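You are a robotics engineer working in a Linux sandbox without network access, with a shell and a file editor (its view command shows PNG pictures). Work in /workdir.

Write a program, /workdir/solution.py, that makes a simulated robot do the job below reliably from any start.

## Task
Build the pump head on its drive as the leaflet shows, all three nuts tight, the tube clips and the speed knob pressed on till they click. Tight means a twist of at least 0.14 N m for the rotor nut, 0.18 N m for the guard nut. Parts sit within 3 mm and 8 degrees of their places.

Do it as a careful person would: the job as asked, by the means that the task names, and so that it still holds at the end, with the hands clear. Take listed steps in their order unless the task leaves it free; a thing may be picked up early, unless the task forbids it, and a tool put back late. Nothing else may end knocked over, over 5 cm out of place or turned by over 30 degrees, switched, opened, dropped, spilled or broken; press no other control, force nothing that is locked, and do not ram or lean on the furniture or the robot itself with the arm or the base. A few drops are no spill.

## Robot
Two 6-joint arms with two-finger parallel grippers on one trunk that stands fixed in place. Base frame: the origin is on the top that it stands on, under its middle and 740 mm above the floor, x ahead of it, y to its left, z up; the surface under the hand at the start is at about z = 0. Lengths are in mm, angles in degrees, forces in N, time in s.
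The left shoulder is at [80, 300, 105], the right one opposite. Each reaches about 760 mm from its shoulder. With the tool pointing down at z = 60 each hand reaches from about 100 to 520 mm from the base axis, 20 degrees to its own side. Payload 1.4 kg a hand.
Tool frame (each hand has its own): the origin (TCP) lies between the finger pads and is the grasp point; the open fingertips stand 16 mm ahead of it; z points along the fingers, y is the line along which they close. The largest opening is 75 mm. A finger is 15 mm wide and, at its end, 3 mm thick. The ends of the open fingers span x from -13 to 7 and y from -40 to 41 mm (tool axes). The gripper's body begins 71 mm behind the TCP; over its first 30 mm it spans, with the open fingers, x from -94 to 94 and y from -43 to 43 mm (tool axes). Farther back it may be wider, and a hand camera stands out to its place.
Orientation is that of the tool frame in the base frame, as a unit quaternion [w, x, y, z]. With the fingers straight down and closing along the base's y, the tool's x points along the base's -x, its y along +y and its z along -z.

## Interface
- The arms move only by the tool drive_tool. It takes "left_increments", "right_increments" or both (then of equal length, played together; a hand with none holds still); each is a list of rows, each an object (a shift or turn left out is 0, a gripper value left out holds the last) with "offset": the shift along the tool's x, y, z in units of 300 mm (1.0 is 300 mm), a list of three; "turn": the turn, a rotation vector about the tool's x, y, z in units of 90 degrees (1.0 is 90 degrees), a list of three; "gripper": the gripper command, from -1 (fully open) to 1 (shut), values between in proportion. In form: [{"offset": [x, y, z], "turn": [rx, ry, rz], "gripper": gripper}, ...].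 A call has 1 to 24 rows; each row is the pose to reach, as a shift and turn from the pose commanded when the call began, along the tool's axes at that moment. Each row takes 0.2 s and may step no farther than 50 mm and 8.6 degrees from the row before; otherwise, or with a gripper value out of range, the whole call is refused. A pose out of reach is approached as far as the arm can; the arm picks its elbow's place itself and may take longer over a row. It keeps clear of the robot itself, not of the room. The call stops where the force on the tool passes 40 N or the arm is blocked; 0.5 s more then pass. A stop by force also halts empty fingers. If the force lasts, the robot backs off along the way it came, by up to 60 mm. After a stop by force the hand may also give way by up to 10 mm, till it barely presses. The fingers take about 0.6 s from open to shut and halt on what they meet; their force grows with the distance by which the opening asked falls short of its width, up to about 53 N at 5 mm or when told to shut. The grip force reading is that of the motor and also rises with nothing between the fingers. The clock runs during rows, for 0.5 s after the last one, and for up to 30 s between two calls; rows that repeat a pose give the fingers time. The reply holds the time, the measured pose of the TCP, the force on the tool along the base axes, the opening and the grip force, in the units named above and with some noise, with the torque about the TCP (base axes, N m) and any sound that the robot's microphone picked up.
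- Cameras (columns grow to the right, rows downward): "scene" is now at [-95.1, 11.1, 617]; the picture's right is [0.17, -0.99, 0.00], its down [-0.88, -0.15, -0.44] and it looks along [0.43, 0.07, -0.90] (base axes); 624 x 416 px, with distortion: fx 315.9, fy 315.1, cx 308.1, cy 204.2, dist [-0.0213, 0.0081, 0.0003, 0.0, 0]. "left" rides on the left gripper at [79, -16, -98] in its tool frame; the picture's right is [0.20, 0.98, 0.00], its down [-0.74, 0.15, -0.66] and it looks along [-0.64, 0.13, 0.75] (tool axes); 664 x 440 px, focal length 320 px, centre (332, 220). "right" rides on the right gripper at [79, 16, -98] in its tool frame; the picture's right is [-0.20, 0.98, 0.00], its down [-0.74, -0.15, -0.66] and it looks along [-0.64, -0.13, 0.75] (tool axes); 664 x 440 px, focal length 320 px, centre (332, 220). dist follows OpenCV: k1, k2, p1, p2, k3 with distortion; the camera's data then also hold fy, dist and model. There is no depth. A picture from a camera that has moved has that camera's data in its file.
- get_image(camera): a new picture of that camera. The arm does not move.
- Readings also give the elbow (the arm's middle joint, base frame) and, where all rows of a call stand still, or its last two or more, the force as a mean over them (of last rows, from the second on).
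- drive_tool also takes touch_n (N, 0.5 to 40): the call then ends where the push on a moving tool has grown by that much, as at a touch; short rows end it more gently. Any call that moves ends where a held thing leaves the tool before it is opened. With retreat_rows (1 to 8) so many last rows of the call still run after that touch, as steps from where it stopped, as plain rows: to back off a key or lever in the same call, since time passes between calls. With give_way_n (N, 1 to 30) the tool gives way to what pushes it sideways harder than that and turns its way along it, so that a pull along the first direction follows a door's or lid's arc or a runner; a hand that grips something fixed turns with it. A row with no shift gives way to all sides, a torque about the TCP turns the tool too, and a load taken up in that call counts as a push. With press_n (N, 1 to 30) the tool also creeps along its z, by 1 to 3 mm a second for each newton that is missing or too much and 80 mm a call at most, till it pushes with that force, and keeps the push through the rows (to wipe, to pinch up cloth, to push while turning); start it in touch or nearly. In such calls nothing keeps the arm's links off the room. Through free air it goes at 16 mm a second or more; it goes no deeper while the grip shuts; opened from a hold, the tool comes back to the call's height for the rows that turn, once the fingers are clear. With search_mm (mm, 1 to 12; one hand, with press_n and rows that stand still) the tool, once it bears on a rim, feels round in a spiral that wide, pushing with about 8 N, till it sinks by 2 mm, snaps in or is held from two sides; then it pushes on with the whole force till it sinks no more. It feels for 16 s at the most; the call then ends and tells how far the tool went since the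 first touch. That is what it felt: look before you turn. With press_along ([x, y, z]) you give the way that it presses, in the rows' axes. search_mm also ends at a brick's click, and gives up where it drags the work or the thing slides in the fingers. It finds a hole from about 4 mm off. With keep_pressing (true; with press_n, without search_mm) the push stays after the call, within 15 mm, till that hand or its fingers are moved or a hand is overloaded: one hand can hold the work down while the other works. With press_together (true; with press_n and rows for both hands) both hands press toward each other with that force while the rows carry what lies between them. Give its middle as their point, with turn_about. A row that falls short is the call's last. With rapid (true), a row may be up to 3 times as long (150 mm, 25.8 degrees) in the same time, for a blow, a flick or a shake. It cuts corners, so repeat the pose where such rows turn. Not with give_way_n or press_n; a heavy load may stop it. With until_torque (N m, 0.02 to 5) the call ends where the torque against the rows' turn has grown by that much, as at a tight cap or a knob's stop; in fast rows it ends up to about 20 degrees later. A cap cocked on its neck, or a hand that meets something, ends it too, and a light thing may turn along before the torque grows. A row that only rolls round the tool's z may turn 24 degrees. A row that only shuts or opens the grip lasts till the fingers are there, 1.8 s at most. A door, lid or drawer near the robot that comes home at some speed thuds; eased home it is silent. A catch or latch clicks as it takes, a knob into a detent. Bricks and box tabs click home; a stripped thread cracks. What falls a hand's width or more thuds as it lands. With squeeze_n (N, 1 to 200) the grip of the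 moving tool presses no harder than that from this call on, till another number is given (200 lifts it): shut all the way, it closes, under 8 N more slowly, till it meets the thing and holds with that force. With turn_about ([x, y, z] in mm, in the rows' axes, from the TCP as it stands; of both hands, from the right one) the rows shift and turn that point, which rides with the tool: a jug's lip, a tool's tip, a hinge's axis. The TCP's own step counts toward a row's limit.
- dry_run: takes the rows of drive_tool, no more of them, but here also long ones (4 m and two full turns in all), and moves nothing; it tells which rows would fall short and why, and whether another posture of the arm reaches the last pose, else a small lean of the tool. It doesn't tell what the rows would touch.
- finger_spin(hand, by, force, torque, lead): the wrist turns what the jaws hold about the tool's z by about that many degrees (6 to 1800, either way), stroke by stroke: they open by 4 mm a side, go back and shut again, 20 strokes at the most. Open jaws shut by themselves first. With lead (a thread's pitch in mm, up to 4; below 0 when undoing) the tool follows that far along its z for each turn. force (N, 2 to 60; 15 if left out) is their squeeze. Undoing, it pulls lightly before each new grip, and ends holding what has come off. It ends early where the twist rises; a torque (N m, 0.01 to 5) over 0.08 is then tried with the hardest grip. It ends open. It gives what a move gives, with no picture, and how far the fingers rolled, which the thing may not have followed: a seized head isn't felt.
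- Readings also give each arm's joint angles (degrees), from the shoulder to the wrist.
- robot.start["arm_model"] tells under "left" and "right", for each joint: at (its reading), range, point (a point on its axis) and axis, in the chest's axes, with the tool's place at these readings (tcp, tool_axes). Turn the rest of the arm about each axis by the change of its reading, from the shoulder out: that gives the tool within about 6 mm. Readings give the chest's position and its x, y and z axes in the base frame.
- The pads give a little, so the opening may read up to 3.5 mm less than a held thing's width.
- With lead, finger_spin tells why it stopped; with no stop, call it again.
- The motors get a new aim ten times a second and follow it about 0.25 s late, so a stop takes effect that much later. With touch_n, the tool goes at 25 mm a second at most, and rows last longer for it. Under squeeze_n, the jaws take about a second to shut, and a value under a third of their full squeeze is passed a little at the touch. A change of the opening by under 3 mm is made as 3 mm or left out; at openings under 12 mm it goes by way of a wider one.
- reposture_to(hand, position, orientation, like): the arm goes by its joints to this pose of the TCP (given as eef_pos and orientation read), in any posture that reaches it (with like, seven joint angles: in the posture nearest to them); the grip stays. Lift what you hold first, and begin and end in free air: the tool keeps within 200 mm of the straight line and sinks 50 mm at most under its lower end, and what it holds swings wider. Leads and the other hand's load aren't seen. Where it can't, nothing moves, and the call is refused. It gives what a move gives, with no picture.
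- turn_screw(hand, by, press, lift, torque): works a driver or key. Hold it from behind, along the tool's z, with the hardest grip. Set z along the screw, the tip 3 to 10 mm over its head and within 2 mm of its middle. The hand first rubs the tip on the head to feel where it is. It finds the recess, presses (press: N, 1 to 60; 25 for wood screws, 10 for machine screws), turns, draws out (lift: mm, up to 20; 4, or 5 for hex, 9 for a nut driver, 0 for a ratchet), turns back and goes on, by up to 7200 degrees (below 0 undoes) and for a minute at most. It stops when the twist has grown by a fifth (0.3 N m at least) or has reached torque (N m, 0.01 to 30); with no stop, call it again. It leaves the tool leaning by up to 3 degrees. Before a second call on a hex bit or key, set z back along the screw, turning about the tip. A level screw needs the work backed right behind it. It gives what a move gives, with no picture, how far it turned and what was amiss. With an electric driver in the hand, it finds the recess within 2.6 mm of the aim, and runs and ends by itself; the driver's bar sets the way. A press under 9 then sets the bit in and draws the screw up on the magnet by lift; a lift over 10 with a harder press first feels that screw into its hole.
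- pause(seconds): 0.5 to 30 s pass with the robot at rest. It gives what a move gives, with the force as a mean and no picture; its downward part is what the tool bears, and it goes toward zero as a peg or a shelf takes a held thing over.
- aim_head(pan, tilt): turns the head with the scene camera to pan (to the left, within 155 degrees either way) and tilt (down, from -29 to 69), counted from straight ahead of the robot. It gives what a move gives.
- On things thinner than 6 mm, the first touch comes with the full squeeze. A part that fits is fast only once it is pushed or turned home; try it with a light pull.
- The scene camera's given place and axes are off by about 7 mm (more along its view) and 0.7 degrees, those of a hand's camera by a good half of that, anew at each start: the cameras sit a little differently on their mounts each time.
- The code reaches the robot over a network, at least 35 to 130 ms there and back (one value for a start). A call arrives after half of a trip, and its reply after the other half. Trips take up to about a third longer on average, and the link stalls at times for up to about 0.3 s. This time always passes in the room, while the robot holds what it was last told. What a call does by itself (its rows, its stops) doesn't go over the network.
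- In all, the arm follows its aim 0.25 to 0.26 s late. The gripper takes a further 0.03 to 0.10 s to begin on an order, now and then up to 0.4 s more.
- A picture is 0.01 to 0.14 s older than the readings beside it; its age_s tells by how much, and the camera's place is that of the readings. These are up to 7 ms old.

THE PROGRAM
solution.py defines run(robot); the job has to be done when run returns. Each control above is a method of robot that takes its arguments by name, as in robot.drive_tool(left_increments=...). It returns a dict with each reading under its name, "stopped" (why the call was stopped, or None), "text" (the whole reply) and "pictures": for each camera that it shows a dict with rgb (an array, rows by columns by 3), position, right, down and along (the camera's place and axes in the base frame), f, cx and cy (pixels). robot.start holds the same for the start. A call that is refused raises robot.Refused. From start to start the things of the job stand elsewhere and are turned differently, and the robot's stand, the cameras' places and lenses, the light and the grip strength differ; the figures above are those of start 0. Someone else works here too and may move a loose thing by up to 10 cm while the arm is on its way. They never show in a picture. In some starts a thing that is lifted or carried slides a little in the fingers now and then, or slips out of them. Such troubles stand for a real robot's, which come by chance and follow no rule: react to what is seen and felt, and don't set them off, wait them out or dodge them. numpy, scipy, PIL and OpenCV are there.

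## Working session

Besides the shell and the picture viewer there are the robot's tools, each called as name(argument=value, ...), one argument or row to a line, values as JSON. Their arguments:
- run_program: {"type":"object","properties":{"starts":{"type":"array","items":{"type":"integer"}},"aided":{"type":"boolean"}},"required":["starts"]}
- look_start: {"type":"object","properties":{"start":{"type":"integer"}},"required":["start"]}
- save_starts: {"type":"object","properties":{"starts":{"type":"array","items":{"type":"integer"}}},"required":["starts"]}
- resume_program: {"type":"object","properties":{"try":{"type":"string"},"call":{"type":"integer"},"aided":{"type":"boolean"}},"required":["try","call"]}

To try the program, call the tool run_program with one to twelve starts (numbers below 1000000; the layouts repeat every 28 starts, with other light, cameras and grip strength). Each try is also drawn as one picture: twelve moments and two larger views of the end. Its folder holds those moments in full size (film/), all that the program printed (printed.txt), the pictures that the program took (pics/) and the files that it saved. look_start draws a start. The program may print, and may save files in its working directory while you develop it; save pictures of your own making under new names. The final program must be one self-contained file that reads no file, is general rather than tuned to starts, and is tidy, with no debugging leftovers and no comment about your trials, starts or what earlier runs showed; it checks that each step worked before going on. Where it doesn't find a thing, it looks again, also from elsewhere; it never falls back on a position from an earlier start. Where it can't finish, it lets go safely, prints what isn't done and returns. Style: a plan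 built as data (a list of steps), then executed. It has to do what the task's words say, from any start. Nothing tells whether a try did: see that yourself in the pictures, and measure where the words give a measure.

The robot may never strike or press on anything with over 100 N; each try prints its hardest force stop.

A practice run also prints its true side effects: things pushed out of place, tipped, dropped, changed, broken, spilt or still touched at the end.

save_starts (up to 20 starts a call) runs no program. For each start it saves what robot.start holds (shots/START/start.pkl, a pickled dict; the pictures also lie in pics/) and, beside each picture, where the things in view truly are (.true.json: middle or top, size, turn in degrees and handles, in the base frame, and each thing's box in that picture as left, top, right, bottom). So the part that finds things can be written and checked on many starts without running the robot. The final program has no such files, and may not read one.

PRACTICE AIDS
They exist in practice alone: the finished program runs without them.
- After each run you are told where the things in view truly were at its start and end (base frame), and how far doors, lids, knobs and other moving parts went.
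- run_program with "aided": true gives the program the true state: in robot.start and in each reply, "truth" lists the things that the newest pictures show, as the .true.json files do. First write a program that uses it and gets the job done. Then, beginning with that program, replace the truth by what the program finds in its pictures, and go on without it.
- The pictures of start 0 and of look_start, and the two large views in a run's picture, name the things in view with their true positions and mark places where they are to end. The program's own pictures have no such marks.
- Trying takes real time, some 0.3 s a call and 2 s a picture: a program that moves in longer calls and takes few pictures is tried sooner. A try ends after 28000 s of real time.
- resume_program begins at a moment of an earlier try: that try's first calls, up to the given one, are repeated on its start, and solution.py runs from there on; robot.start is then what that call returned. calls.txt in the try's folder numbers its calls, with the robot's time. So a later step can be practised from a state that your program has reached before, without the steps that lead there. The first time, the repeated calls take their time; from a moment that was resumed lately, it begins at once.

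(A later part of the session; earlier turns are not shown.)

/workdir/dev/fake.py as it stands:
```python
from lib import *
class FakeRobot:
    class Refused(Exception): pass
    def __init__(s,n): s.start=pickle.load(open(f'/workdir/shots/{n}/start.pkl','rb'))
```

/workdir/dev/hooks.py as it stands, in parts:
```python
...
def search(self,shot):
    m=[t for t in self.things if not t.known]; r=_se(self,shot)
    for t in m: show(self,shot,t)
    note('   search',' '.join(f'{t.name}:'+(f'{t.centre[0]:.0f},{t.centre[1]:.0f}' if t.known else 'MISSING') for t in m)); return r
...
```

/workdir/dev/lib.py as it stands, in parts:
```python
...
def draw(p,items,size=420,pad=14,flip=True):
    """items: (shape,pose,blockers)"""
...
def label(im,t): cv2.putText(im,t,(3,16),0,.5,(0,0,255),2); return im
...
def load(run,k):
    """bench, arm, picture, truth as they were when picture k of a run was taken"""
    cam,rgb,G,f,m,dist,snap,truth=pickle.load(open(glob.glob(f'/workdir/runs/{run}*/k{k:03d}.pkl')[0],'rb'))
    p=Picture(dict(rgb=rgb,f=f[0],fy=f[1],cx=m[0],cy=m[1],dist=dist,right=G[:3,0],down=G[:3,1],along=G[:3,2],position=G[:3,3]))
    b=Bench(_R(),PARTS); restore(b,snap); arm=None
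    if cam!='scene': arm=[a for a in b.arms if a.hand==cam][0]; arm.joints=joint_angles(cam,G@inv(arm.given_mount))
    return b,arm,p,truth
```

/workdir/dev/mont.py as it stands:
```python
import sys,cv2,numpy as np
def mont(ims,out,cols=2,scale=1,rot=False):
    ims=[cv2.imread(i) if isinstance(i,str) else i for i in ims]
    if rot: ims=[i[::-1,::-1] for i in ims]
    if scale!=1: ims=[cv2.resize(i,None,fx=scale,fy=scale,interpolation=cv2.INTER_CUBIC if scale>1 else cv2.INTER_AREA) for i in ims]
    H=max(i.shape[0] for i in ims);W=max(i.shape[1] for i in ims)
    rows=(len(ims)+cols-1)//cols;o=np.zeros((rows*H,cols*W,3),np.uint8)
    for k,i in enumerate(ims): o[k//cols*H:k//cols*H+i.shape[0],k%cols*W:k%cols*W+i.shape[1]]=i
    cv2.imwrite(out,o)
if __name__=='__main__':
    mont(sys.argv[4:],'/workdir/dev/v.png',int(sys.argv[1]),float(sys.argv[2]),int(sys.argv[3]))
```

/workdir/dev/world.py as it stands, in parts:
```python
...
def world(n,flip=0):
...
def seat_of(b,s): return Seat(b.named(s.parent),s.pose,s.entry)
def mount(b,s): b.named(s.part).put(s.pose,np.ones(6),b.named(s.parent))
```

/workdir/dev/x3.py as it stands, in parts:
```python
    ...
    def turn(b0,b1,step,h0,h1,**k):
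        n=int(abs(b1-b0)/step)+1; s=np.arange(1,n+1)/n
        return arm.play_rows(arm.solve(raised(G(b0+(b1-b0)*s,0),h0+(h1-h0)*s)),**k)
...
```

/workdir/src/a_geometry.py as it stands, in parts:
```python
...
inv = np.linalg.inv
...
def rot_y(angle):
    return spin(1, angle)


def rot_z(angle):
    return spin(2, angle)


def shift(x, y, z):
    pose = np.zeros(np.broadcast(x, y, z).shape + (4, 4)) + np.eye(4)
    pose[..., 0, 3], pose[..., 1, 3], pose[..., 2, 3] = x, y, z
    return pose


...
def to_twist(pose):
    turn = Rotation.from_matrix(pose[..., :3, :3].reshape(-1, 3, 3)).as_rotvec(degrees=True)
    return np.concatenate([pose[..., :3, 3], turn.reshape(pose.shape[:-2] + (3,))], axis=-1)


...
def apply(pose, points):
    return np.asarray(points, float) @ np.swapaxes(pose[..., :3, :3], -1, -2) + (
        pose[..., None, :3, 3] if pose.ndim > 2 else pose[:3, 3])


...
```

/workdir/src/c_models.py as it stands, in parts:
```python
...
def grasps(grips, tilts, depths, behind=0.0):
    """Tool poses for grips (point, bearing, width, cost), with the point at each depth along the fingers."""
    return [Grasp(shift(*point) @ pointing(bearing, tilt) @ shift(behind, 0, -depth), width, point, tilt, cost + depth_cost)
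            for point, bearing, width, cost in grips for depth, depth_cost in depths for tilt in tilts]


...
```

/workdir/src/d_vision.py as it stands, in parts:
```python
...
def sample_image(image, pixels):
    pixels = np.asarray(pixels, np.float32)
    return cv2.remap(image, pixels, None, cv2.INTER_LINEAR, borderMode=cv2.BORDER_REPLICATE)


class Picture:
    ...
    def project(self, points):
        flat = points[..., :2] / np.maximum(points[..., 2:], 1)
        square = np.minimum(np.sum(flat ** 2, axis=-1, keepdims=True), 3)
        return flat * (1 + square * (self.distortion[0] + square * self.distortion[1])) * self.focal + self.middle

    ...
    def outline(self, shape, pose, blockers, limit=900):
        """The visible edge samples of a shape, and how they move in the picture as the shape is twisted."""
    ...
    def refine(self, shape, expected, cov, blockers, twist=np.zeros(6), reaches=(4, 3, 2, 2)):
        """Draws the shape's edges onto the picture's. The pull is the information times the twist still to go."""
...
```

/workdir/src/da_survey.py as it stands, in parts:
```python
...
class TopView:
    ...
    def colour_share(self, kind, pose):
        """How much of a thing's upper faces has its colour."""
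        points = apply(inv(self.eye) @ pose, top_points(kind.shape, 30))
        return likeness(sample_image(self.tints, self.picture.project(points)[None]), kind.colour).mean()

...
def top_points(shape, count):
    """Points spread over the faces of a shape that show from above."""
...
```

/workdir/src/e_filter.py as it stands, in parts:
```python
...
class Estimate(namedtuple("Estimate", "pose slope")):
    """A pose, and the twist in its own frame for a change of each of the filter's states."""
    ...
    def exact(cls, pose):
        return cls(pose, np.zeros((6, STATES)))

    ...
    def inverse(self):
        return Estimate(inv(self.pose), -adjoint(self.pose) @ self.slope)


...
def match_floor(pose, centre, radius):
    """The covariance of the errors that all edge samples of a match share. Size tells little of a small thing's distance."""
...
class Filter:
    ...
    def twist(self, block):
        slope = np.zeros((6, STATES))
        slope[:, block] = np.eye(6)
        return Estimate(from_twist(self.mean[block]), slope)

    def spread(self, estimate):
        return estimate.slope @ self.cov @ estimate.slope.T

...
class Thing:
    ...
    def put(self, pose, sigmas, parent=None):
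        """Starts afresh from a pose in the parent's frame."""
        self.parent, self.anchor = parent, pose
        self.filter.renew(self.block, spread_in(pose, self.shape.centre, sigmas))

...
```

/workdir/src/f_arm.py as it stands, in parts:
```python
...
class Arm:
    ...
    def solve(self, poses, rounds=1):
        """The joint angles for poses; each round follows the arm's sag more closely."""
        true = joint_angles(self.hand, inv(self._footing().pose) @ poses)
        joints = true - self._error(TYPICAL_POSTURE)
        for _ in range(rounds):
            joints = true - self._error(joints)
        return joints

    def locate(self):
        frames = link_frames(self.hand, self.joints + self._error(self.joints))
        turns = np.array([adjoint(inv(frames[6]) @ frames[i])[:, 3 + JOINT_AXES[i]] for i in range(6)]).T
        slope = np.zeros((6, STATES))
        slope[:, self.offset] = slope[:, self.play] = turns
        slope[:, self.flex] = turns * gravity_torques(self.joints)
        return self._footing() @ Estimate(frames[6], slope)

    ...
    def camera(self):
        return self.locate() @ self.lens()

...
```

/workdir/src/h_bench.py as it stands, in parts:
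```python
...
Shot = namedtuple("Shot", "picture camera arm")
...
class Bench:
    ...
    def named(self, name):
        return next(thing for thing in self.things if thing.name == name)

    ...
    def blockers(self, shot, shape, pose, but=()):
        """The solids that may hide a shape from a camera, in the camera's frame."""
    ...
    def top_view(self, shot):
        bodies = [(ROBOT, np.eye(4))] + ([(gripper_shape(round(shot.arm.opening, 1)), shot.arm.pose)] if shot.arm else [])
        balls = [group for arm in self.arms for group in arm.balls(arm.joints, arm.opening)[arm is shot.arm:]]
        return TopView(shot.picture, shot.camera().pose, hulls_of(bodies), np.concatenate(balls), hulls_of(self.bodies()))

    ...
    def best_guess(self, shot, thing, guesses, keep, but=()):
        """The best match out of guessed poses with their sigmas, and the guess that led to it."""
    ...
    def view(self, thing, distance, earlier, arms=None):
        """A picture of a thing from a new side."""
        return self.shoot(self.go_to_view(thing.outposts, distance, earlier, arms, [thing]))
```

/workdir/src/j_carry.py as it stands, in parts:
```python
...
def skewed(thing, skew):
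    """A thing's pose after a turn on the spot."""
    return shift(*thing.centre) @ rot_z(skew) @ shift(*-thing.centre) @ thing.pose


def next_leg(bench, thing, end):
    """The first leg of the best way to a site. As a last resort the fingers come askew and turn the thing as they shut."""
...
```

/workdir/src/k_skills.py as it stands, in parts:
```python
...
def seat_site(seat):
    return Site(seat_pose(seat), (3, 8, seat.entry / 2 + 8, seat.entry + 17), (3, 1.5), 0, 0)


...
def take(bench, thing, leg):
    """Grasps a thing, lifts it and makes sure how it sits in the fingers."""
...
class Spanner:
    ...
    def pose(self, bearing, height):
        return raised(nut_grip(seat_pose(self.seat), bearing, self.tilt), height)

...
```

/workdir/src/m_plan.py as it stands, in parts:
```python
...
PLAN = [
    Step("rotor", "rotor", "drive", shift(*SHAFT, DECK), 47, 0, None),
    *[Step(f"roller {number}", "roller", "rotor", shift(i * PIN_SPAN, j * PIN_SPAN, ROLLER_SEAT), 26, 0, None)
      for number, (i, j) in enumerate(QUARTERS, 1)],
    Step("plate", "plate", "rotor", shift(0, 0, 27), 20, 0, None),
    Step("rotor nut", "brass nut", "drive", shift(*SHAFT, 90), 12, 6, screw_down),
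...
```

```bash
cd /workdir/dev && sleep 20; cat a0.txt; cat > t.py <<'E'
from world import *
import lib; lib.note=print
def chain(n,name):
    b=world(n)
    for s in PLAN:
        if s.part==name: break
        mount(b,s)
    t=b.named(name); end=seat_site(seat_of(b,s)); print('==',n,name)
    for _ in range(5):
        leg=next_leg(b,t,end)
        if leg is None: print('none'); return
        g=t.kind.grasps[leg.grasp]; P=skewed(t,leg.skew)@leg.take.turn@g.pose; Q=leg.site.pose@leg.put.turn@g.pose@rot_y(-leg.put.lean)
        wt=lambda P: (round(np.degrees(np.arctan2(-P[2,0],-P[2,2]))),leg.arm.solve(P).round().astype(int).tolist())
        print(' ',leg.arm.hand,g[1:],'skew',leg.skew,'take',wt(P),round(leg.take.cost),leg.take.gap,'put',wt(Q),round(leg.put.cost),'lean',leg.put.lean,leg.site.pose[:3,3].round(),leg.site.pose[2,:3].round())
        if leg.site is end: return
        t.put(leg.site.pose,np.ones(6))
for a in sys.argv[1:]: n,name=a.split(':'); chain(int(n),name.replace('_',' '))
E
cp t.py t_chain.py; python t_chain.py 0:blue_clip 0:red_clip 13:blue_clip 21:rotor > a0.txt & python t_chain.py 13:red_clip 21:blue_clip 21:red_clip 7:blue_clip; wait; cat a0.txt
```

```text
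0 29 40 29 29 31 38 29 27 [blue clip 105 [216, -213, 8] (0, (30, (0, 0, 15), 160, 9))] 86 29 28 30 27 t35
7 30 29 38 29 30 28 34 27 [blue clip 143 [683, -214, 8] (-20, (20, (0, 0, 20), -45, 8))] 79 27 29 28 92 t40
== 13 red clip
cost 102.0
  right (30, (0, 0, 15), 40, 9) skew 0 take (40, [-5, 27, 11, -79, 5, 6]) 6 7 put (-30, [46, -11, 61, -60, 29, -108]) 9 lean 20 [110. -61.  10.] [-1.  0.  0.]
cost 47.0
  left (16, (0, 0, 20), 65, 2.5) skew 0 take (-25, [-61, 22, 21, -44, -25, 91]) 7 7 put (65, [-32, 21, 18, -91, -48, -32]) 12 lean 0 [407. -49.  56.] [0. 0. 1.]
== 21 blue clip
cost 132.0
  right (20, (0, 0, 20), -45, 8) skew 0 take (45, [7, 39, -6, -75, 20, 21]) 6 7 put (35, [58, -9, 49, -60, 30, 57]) 3 lean -10 [134. -29.   8.] [0. 1. 0.]
cost 89.0
  right (20, (0, 0, 20), -40, 8) skew 0 take (50, [49, -11, 57, -68, 47, 62]) 10 7 put (-40, [55, 26, 21, -43, 40, -83]) 12 lean 0 [126.  54.  -0.] [0. 0. 1.]
cost 26.0
  left (20, (0, 0, 20), 10, 0) skew 0 take (10, [-73, 0, 36, -44, 7, 42]) 0 7 put (10, [-32, 35, -24, -22, 3, 15]) 1 lean 0 [419.  74.  56.] [0. 0. 1.]
== 21 red clip
cost 91.0
  right (20, (0, 0, 20), -40, 8) skew 0 take (50, [0, -46, 75, -66, 37, 40]) 12 7 put (-40, [55, 26, 21, -43, 40, -83]) 12 lean 0 [126.  54.  -0.] [0. 0. 1.]
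cost 26.0
  left (20, (0, 0, 20), 10, 0) skew 0 take (10, [-73, 0, 36, -44, 7, 42]) 0 7 put (10, [-25, 32, -19, -24, 2, 9]) 1 lean 0 [434. 124.  56.] [0. 0. 1.]
== 7 blue clip
cost 143.0
  right (20, (0, 0, 20), -45, 8) skew -20 take (45, [3, 57, -39, -59, 23, 25]) 28 9.0 put (35, [-68, -7, 47, -56, 32, 64]) 3 lean -10 [ 237. -516.    8.] [0. 1. 0.]
cost 47.0
  right (20, (0, 0, 20), 60, 4) skew 0 take (-30, [-82, -2, 53, -56, 30, -99]) 8 7 put (60, [63, -12, 53, -99, -25, -15]) 10 lean 0 [285.  -3.  56.] [0. 0. 1.]
== 0 blue clip
cost 105.0
  right (30, (0, 0, 15), 160, 9) skew 0 take (-20, [33, 15, 29, -25, -2, 6]) 8 7 put (50, [74, -13, 65, -102, 13, 11]) 9 lean -20 [105.  15.  10.] [-1.  0.  0.]
cost 48.0
  right (16, (0, 0, 20), 70, 2.5) skew 0 take (-20, [62, 27, 11, -29, 18, -61]) 6 7 put (70, [23, 23, 17, -85, 62, 42]) 15 lean 0 [424.   3.  56.] [0. 0. 1.]
== 0 red clip
cost 86.0
  right (20, (0, 0, 20), -40, 8) skew 0 take (50, [36, -21, 67, -86, 34, 35]) 10 7 put (-40, [112, -13, 65, -59, -40, 101]) 10 lean 0 [129. -72.  -0.] [0. 0. 1.]
cost 26.0
  left (20, (0, 0, 20), 15, 0) skew 0 take (15, [-79, 24, 6, -36, -14, -70]) 0 7 put (15, [-34, 34, -21, -25, 9, 35]) 1 lean 0 [422.  55.  56.] [0. 0. 1.]
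== 13 blue clip
cost 100.0
  right (30, (0, 0, 15), -140, 9) skew 0 take (40, [-23, -28, 67, -80, 0, 0]) 6 7 put (-30, [-24, 7, 44, -48, -30, 84]) 7 lean 20 [ 235. -523.   10.] [-1.  0.  0.]
cost 47.0
  right (16, (0, 0, 20), -45, 2.5) skew 0 take (45, [-65, -23, 66, -83, 24, 27]) 8 7 put (-45, [7, 23, 14, -42, 45, -96]) 12 lean 0 [ 410. -101.   56.] [0. 0. 1.]
== 21 rotor
cost 87.0
  left (13.5, (0, 0, 20), -25, 16.5) skew 20 take (-25, [-26, -5, 52, -26, 14, -33]) 8 9.0 put (-25, [-12, 18, 10, -27, -25, 86]) 8 lean 0 [367. 116.  55.] [0. 0. 1.]
```

```bash
cd /workdir/dev && python mont.py 3 1 0 ../runs/015_start140/o003.jpg ../runs/015_start147/o003.jpg ../runs/015_start149/o003.jpg ../runs/015_start153/o003.jpg ../runs/015_start161/o003.jpg ../runs/015_start145/o003.jpg; python -c "
import cv2; im=cv2.imread('v.png'); print(im.shape); cv2.imwrite('v.png',cv2.resize(im,None,fx=1900/im.shape[1],fy=1900/im.shape[1],interpolation=cv2.INTER_AREA))"; head -30 ../runs/015_start149/notes.txt | cut -c1-220
```

```text
(1664, 3744, 3)
[7 t10 p3]    search drive:358,79 leaflet:576,95 board:374,-167 rack:376,-354 rotor:143,160 roller 1:381,-261 roller 2:279,-92 roller 3:194,-123 roller 4:454,-185 plate:360,486 rotor nut:481,9 track:481,442 blue clip:401
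[10 t24 p4]    see l drive True 0.79 0.99 [  7.2   0.8 -11.2   2.    3.   -5.4]
[10 t24 p4]    see l leaflet True 0.77 0.38 [ 1.6  4.7 -0.2 -0.1  0.   2.6]
[10 t24 p4]    see l board True 0.42 0.56 [-1.1 -0.3  0.2  0.   0.   0.2]
[10 t24 p4]    see l rack True 0.7 0.48 [-6.9  4.4  1.8 -0.   0.1 -0.5]
[13 t26 p5]    see l drive True 0.85 0.91 [-3.   3.   1.7 -0.3  0.5 -0.1]
[13 t26 p5]    see l leaflet True 0.79 0.4 [ 1.8 -5.7 -0.9  0.   0.1  0.1]
[13 t26 p5]    see l board True 0.83 0.62 [-2.  -0.8  0.2 -0.   0.1  0.1]
[13 t26 p5]    see l rack True 0.79 0.45 [-6.4 -2.7  1.3 -0.   0.1 -0.1]
[16 t29 p6]    see l drive True 0.86 0.78 [ 0.5 -0.2  0.4 -0.1  0.   0. ]
[16 t29 p6]    see l leaflet True 0.89 0.16 [-0.7 -1.1 -0.1 -0.1  0.   1.4]
[19 t33 p7]    see l drive True 0.79 0.76 [-1.8  1.9  0.1  0.4 -0.   0.3]
[24 t41 p8]    see r drive True 0.43 0.87 [ 18.8   0.1 -28.5  -2.8  -3.3  -1.9]
[24 t41 p8]    see r leaflet True 0.63 0.21 [-7.8  0.9 -0.6 -0.   0.1  0. ]
[27 t44 p9]    see r drive False
[27 t44 p9] SETBACK the drive is not where it was seen
[33 t52 p10]    see h drive True 0.72 1.0 [ 0.2  0.8 -1.4  0.1  0.   0. ]
[33 t52 p10]    see h leaflet True 0.72 1.0 [ 4.3 -1.7 -2.8 -0.1  0.1 -0.7]
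[33 t52 p10]    see h board True 0.8 1.0 [-1.2 -1.7 -1.4 -0.  -0.1  0. ]
[33 t52 p10]    see h rack True 0.69 1.0 [ 1.6 -0.6  0.1 -0.  -0.   0.3]
[33 t52 p10]    search rotor:136,154 roller 1:372,-268 roller 2:269,-97 roller 3:184,-127 roller 4:446,-191 plate:359,487 rotor nut:484,5 track:481,443 blue clip:404,-64 red clip:315,-281 guard:190,6 guard nut 1:249,-249
[36 t60 p11]    see l drive True 0.8 0.96 [ 1.1 -1.2 -0.7 -0.1  0.  -0.2]
[36 t60 p11]    see l leaflet True 0.79 0.37 [ 6.2  0.4  0.3 -0.  -0.   1. ]
[36 t60 p11]    see l board False
[36 t60 p11]    see l rack True 0.71 0.54 [-3.1  0.2  1.4 -0.   0.1 -0. ]
[39 t63 p12]    see l drive True 0.85 0.89 [ 0.4  0.   0.1  0.   0.  -0. ]
[39 t63 p12]    see l leaflet True 0.75 0.41 [ 3.2 -2.7  0.3  0.  -0.  -0.4]
[39 t63 p12]    see l board True 0.84 0.61 [-0.1 -0.6  0.  -0.   0.   0. ]
[39 t63 p12]    see l rack True 0.8 0.45 [-3.4 -1.9  1.1 -0.   0.1 -0.1]
[42 t66 p13]    see l drive True 0.86 0.79 [ 0.7 -0.5  0.2 -0.  -0.  -0. ]
```

View /workdir/dev/v.png

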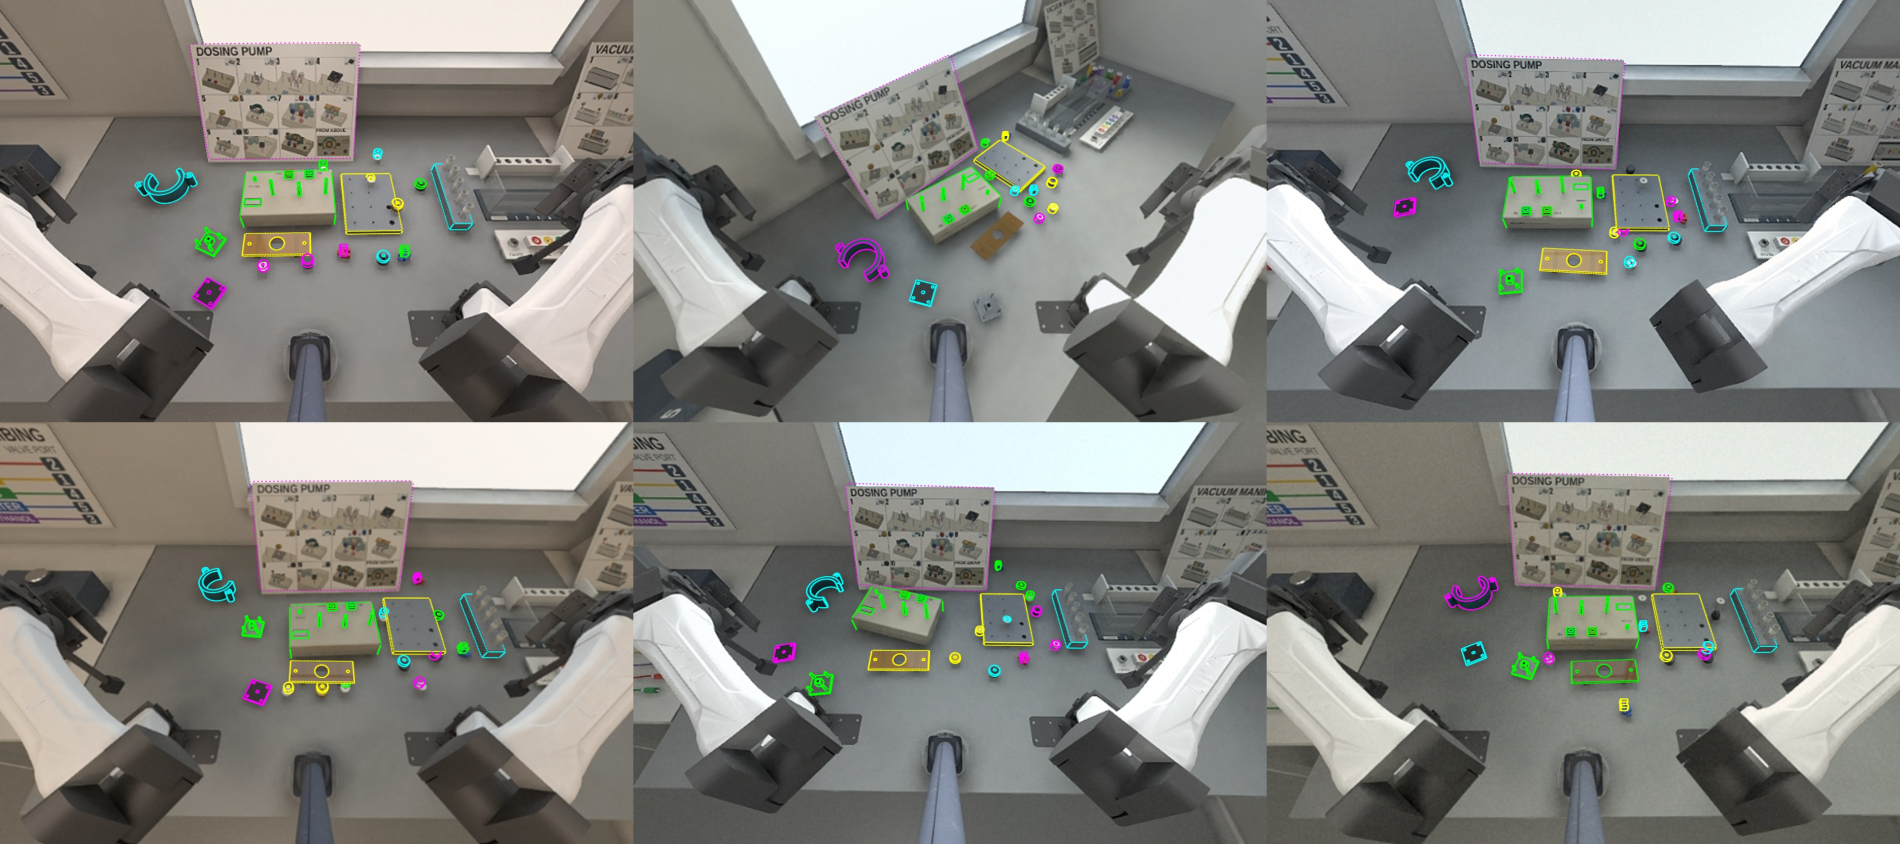

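```bash
cd /workdir/dev && cat > t.py <<'E'
from lib import *
b,arm,p,T=load('015_start149',8)
shot=Shot(p,arm.camera,arm); th=b.drive; ex=shot.camera().inverse()@th.locate(); bl=b.blockers(shot,th.shape,th.pose,[th])
cov=b.filter.spread(ex)+match_floor(ex.pose,th.shape.centre,th.shape.radius); print(np.sqrt(np.diag(cov)))
o=p.outline(th.shape,ex.pose,bl,150); ims=[label(draw(p,[(th.shape,ex.pose,bl)],600,60),'exp')]
for k in (1,1.5,2):
  for s,tw in p.search(o,cov*k*k,4):
    m=p.refine(th.shape,ex.pose,cov*k*k,bl,tw); t=to_twist(inv(ex.pose)@m.pose); print(k,round(s,3),round(m.quality,2),t.round(1),np.sqrt(t@inv(cov)@t).round(1))
    if len(ims)<2 or m.quality>.7 and len(ims)<3: ims.append(label(draw(p,[(th.shape,m.pose,bl)],600,60),f'{m.quality:.2f}'))
H=max(i.shape[0] for i in ims); cv2.imwrite('v.png',np.hstack([np.pad(i,((0,H-i.shape[0]),(0,0),(0,0))) for i in ims]))
E
python t.py; grep -h "see [lr] drive" ../runs/01[345]*/notes.txt | awk '$3 ~ /p(4|8)\]/ {print $7,$8}' | sort | uniq -c | tr '\n' ';'
```

```text
[17.32 20.67 14.45  3.05  2.64  2.58]
1 0.263 0.43 [ 22.   -2.7 -28.3  -2.8  -3.3  -1.9] 2.2
1 0.246 0.42 [ 22.   -2.7 -28.3  -2.8  -3.3  -1.9] 2.2
1 0.232 0.81 [ 35.9  -6.4 -22.5  -7.1  -4.2  -2.1] 4.5
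1 0.23 0.81 [ 35.9  -6.3 -22.5  -7.1  -4.2  -2.1] 4.5
1.5 0.301 0.7 [ 36.   -6.7 -22.6  -7.2  -4.   -2.2] 4.5
1.5 0.26 0.64 [ 34.8  -6.1 -23.1  -6.7  -4.3  -2.2] 4.2
1.5 0.259 0.59 [ 36.5  -6.4 -23.9  -6.6  -3.1  -2.4] 4.1
1.5 0.254 0.8 [ 35.9  -6.4 -22.5  -7.1  -4.2  -2.1] 4.5
2 0.319 0.7 [ 34.9  -7.2 -23.6  -7.7  -3.6  -2.2] 4.7
2 0.289 0.6 [ 36.3  -6.5 -23.9  -6.7  -3.1  -2.4] 4.1
2 0.263 0.43 [ 21.9  -2.7 -28.3  -2.8  -3.2  -1.9] 2.2
2 0.255 0.79 [ 35.9  -6.4 -22.4  -7.2  -4.2  -2.1] 4.6
      1 True 0.43;      1 True 0.75;      3 True 0.77;      4 True 0.78;      4 True 0.79;      2 True 0.8;      1 True 0.81;      3 True 0.82;      1 True 0.83;      1 True 0.84;      3 True 0.85;
```

View /workdir/dev/v.png

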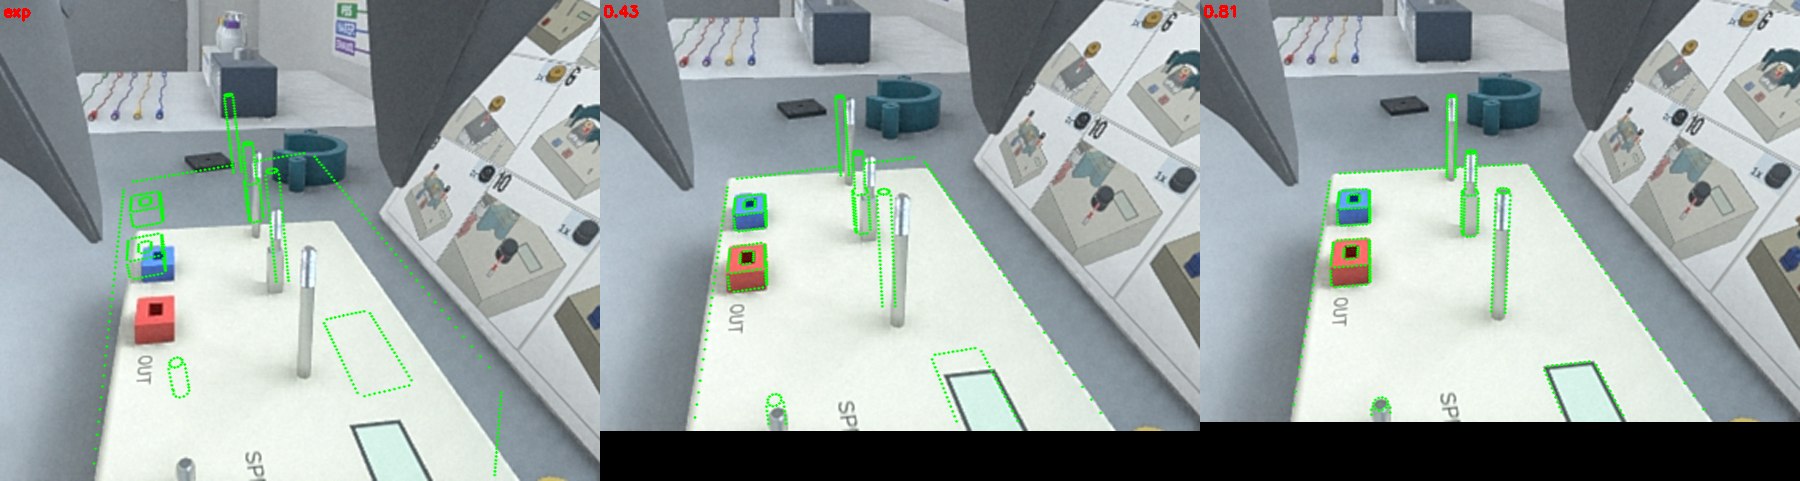

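```bash
cd /workdir/runs && for t in drive rotor plate track guard "roller ." "rotor nut" "guard nut ." "blue clip" "red clip" leaflet board rack; do echo -n "$t: "; grep -h "see [lr] $t \(True\|False\)" 01[45]*/notes.txt | sed "s/.*see . $t //" | python -c "
import sys,numpy as np
L=[l.split() for l in sys.stdin]; q=np.array([float(l[1]) for l in L if l[0]=='True']); print(len(L),'false',len(L)-len(q),np.histogram(q,[.4,.45,.5,.55,.6,.65,.7,.8,1])[0])"; done
```

```text
drive: 1119 false 11 [  1   0   4  10  46 128 460 459]
rotor: 449 false 1 [  1  24  66 112  69  52 111  13]
plate: 41 false 0 [ 0  0  0  0  0  1 20 20]
track: 43 false 0 [ 0  0  0  0  0  8 26  9]
guard: 30 false 0 [ 0  0  0  1  2  9 17  1]
roller .: 480 false 12 [  1  23  54 102 101  78  91  18]
rotor nut: 165 false 1 [ 0  1  3 18 51 62 29  0]
guard nut .: 135 false 0 [ 0  0  1 10  8 20 81 15]
blue clip: 95 false 0 [ 0  1  8 10  8 31 36  1]
red clip: 85 false 0 [ 0  0  3 11 11 32 28  0]
leaflet: 161 false 3 [ 0  1  5  3  9 13 46 81]
board: 201 false 7 [  3   2   4   9   7  17  42 110]
rack: 81 false 5 [ 2  0  5  8 14  6 29 12]
```

```bash
cd /workdir/dev && cat t_r.py; python t_r.py 015_start147 3 guard 2>&1 | tail; grep -n "search" ../runs/015_start147/notes.txt | cut -c1-330 | head -8
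```

```text
from lib import *
run,k,name=sys.argv[1],int(sys.argv[2]),sys.argv[3].replace('_',' ')
b,arm,p,T=load(run,k)
shot=Shot(p,arm.camera,arm) if arm else Shot(p,lambda: Estimate.exact(p.given_pose)@b.filter.twist(b.head_mount),None)
t=b.named(name); t.forget(); view=b.top_view(shot)
for o in b.placed():
    if not o.parent and not o.seen_close and o.name not in FIXTURES: o.forget()
view.cover(hulls_of(b.bodies()))
print([(x['name'],x['centre']) for x in T if 'rotor' in x['name'] or 'clip' in x['name']])
for g in b.leads(view,t):
    m,gs=b.best_guess(shot,t,g,3)
    print(g[0][0][:2,3], m and (round(m.quality,2),round(m.share,2),(view.eye@m.pose)[:3,3],round(view.colour_share(t.kind,view.eye@m.pose),2)))
im=cv2.resize((255*(p.rgb[:,:,::-1]/255)**.8).astype('u1'),None,fx=2.2,fy=2.2,interpolation=cv2.INTER_CUBIC)
cv2.imwrite('v.png',im[200:800])
[('pump rotor', [79.0, -89.0, 17.0]), ('rotor plate', [115.0, 58.0, 4.0]), ('rotor guard', [265.0, -133.0, 14.0]), ('rotor nut', [484.0, -138.0, 8.0]), ('blue tube clip', [683.0, -214.0, 8.0]), ('red tube clip', [431.0, -265.0, 8.0])]
[ 258. -138.] (np.float64(0.64), np.float64(1.0), array([ 257.38, -136.15,   10.95]), np.float32(0.11))
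[438. -96.] (np.float64(0.34), np.float64(1.0), array([436.79, -94.05,   7.9 ]), np.float32(0.04))
[495. -21.] (np.float64(0.31), np.float64(1.0), array([489.39, -21.79,   6.55]), np.float32(0.05))
[372. -78.] (np.float64(0.38), np.float64(1.0), array([367.35, -78.33,  10.48]), np.float32(0.08))
[333.  57.] (np.float64(0.47), np.float64(1.0), array([325.41,  50.11,   9.17]), np.float32(0.08))
1:[7 t11 p3]    search drive:355,-22 leaflet:508,86 board:529,-208 rack:MISSING rotor:MISSING roller 1:414,-208 roller 2:633,-138 roller 3:313,-260 roller 4:348,-307 plate:110,54 rotor nut:476,-139 track:195,204 blue clip:662,-213 red clip:412,-263 guard:MISSING guard nut 1:367,-243 guard nut 2:496,-357 knob:441,-325
27:[36 t60 p12]    search rack:MISSING rotor:MISSING roller 1:417,-211 roller 2:349,-309 roller 3:315,-262 roller 4:645,-145 plate:106,57 rotor nut:480,-144 track:194,206 blue clip:671,-221 red clip:421,-262 guard:MISSING guard nut 1:370,-245 guard nut 2:500,-362 knob:444,-329
31:[37 t60 p13]    search rack:MISSING rotor:MISSING roller 1:415,-210 roller 2:313,-261 roller 3:346,-308 roller 4:642,-145 plate:108,56 rotor nut:480,-142 track:194,206 blue clip:665,-218 red clip:419,-261 guard:MISSING guard nut 1:368,-244 guard nut 2:498,-361 knob:441,-328
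32:[40 t77 p14]    search rack:MISSING rotor:MISSING guard:MISSING
33:[45 t88 p15]    search rack:MISSING rotor:MISSING guard:255,-136
34:[50 t99 p16]    search rack:MISSING rotor:MISSING
35:[53 t103 p17]    search rack:253,79 rotor:MISSING
36:[59 t118 p18]    search rotor:MISSING
```

```bash
cd /workdir/dev && cat > t.py <<'E'
from lib import *
for r in sorted(glob.glob('/workdir/runs/01[345]*')):
    run=r.split('/')[-1]
    try: b,arm,p,T=load(run,3)
    except Exception as e: continue
    if arm: continue
    shot=Shot(p,lambda: Estimate.exact(p.given_pose)@b.filter.twist(b.head_mount),None); view=b.top_view(shot); out=[]
    for name,tn in (('guard','rotor guard'),('track','tube track'),('plate','rotor plate'),('rotor','pump rotor'),('drive','pump drive')):
        t=b.named(name); x=[x for x in T if x['name']==tn]
        if not x: continue
        x=x[0]; pose=shift(*x['centre'][:2],x['foot_top_z'][0])@rot_z(x['yaw'])@shift(*(-t.shape.centre*(1,1,0)))
        m,g=b.best_guess(shot,t,[(pose,(5,5,.5,1,1,3))],3)
        if not m: continue
        pts=apply(m.pose,top_points(t.shape,30)); ti=np.median(sample_image(view.tints,p.project(pts)[None])[0],0); c=view.colour_share(t.kind,view.eye@m.pose)
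        out.append(f'{name[0]} {m.quality:.2f} {c:.2f}'+(f' {ti}' if name=='guard' else ''))
    print(run[4:],' | '.join(out))
E
python t.py
```

```text
start100 g 0.80 0.34 [0.25 0.63 0.05] | t 0.68 0.74 | p 0.73 0.83 | r 0.49 0.90 | d 0.68 0.77
start102 g 0.68 0.39 [-0.04  0.24 -0.04] | t 0.72 0.74 | p 0.55 0.65 | r 0.49 0.86 | d 0.70 0.83
start88 g 0.80 0.51 [-0.07  0.44  0.01] | t 0.72 0.84 | p 0.72 0.69 | r 0.53 0.90 | d 0.68 0.74
start93 g 0.73 0.72 [-0.08  0.42 -0.01] | t 0.65 0.76 | p 0.63 0.51 | r 0.43 0.72 | d 0.70 0.88
start98 g 0.77 0.75 [-0.09  0.61  0.03] | t 0.75 0.64 | p 0.77 0.83 | r 0.51 0.73 | d 0.75 0.81
start99 g 0.80 0.48 [0.04 0.59 0.03] | t 0.67 0.80 | p 0.75 0.82 | r 0.50 0.82 | d 0.59 0.81
start113 g 0.72 0.40 [-0.35  0.57  0.02] | t 0.68 0.81 | p 0.62 0.49 | r 0.48 0.89 | d 0.67 0.86
start114 g 0.84 0.51 [0.03 0.53 0.03] | t 0.76 0.84 | p 0.85 0.80 | r 0.54 0.90 | d 0.77 0.84
start116 g 0.83 0.50 [0.02 0.61 0.03] | t 0.71 0.80 | p 0.67 0.71 | r 0.45 0.89 | d 0.67 0.84
start120 g 0.56 0.27 [-0.47  0.53 -0.01] | t 0.64 0.82 | p 0.68 0.66 | r 0.45 0.87 | d 0.66 0.79
start121 g 0.68 0.66 [ 0.02  0.35 -0.02] | t 0.70 0.78 | p 0.66 0.34 | r 0.59 0.84 | d 0.69 0.87
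start93 g 0.72 0.72 [-0.08  0.41 -0.01] | t 0.65 0.77 | p 0.62 0.53 | r 0.45 0.74 | d 0.71 0.88
start140 g 0.83 0.59 [-0.05  0.58  0.03] | t 0.74 0.73 | p 0.75 0.59 | r 0.52 0.90 | d 0.72 0.88
start141 g 0.73 0.47 [-0.29  0.63  0.04] | t 0.69 0.84 | p 0.64 0.47 | r 0.50 0.90 | d 0.68 0.77
start142 g 0.75 0.37 [-0.01  0.42  0.  ] | t 0.72 0.76 | p 0.77 0.74 | r 0.51 0.87 | d 0.71 0.78
start143 g 0.80 0.35 [-0.23  0.75  0.07] | t 0.73 0.79 | p 0.60 0.23 | r 0.55 0.81 | d 0.71 0.77
start145 g 0.65 0.46 [-0.06  0.28 -0.02] | t 0.65 0.80 | p 0.67 0.51 | r 0.46 0.79 | d 0.68 0.71
start147 g 0.64 0.12 [-0.45  0.88  0.12] | t 0.71 0.67 | p 0.78 0.74 | r 0.51 0.59 | d 0.63 0.66
start148 g 0.60 0.34 [-0.37  0.57  0.02] | t 0.71 0.79 | p 0.69 0.49 | r 0.53 0.86 | d 0.68 0.83
start149 g 0.81 0.45 [0.18 0.63 0.06] | t 0.67 0.79 | p 0.65 0.67 | r 0.48 0.80 | d 0.72 0.80
start150 g 0.78 0.50 [-0.06  0.48  0.  ] | t 0.68 0.84 | p 0.76 0.44 | r 0.55 0.87 | d 0.71 0.86
start153 g 0.72 0.48 [ 0.04  0.26 -0.03] | t 0.64 0.88 | p 0.70 0.84 | r 0.46 0.76 | d 0.66 0.83
start157 g 0.64 0.30 [-0.03  0.22 -0.04] | t 0.59 0.78 | p 0.65 0.57 | r 0.49 0.79 | d 0.62 0.78
start161 g 0.80 0.47 [-0.16  0.68  0.05] | t 0.64 0.83 | p 0.62 0.60 | r 0.51 0.85 | d 0.62 0.69
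```

```bash
cd /workdir/dev && python t_r.py 015_start147 3 rotor 2>&1 | tail -10 | sed 's/np.float..//g'; python t_r.py 015_start147 3 rack 2>&1 | tail -10 | sed 's/np.float..//g'
```

```text
[ 603. -510.] ((0.35), (1.0), array([ 613.23, -517.37,   16.85]), (0.65))
[ 657. -582.] ((0.33), (1.0), array([ 655.58, -568.14,  -17.48]), (0.67))
[ 657. -543.] ((0.35), (1.0), array([ 648.66, -538.88,  -12.46]), (0.63))
[ 621. -486.] ((0.37), (1.0), array([ 614.82, -512.16,   18.67]), (0.64))
[ 621. -534.] ((0.36), (1.0), array([ 631.55, -525.54,    3.23]), (0.64))
[ 633. -564.] ((0.32), (1.0), array([ 636.32, -555.08,   -5.31]), (0.67))
[ 639. -510.] ((0.35), (1.0), array([ 627.98, -528.14,    5.06]), (0.64))
[ 408. -219.] ((0.26), (1.0), array([ 442.4 , -219.23,   19.78]), (0.57))
[ 459. -333.] ((0.18), (1.0), array([ 455.56, -323.75,   -8.08]), (0.73))
[657. -18.] ((0.25), (1.0), array([674.99, -11.68,  19.02]), (0.64))
[ 591. -321.] ((0.29), (1.0), array([ 603.91, -321.18,   13.4 ]), (0.52))
[ 594. -342.] ((0.37), (1.0), array([ 599.55, -342.03,    5.29]), (0.52))
[ 612. -324.] ((0.27), (1.0), array([ 608.91, -327.09,   -0.85]), (0.59))
[ 621. -306.] ((0.27), (1.0), array([ 606.5 , -323.4 ,   -2.62]), (0.57))
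[ 468. -123.] ((0.32), (1.0), array([ 467.32, -124.77,    0.12]), (0.43))
[417.  -6.] ((0.39), (1.0), array([447.34,  10.86,  19.77]), (0.11))
[ 573. -330.] ((0.27), (1.0), array([ 597.83, -318.57,   15.97]), (0.53))
[ 450. -132.] ((0.38), (1.0), array([ 463.44, -118.93,    9.47]), (0.41))
[ 579. -357.] ((0.35), (1.0), array([ 589.76, -351.33,    5.54]), (0.44))
[ 600. -303.] ((0.28), (1.0), array([ 614.08, -318.62,   19.58]), (0.54))
```

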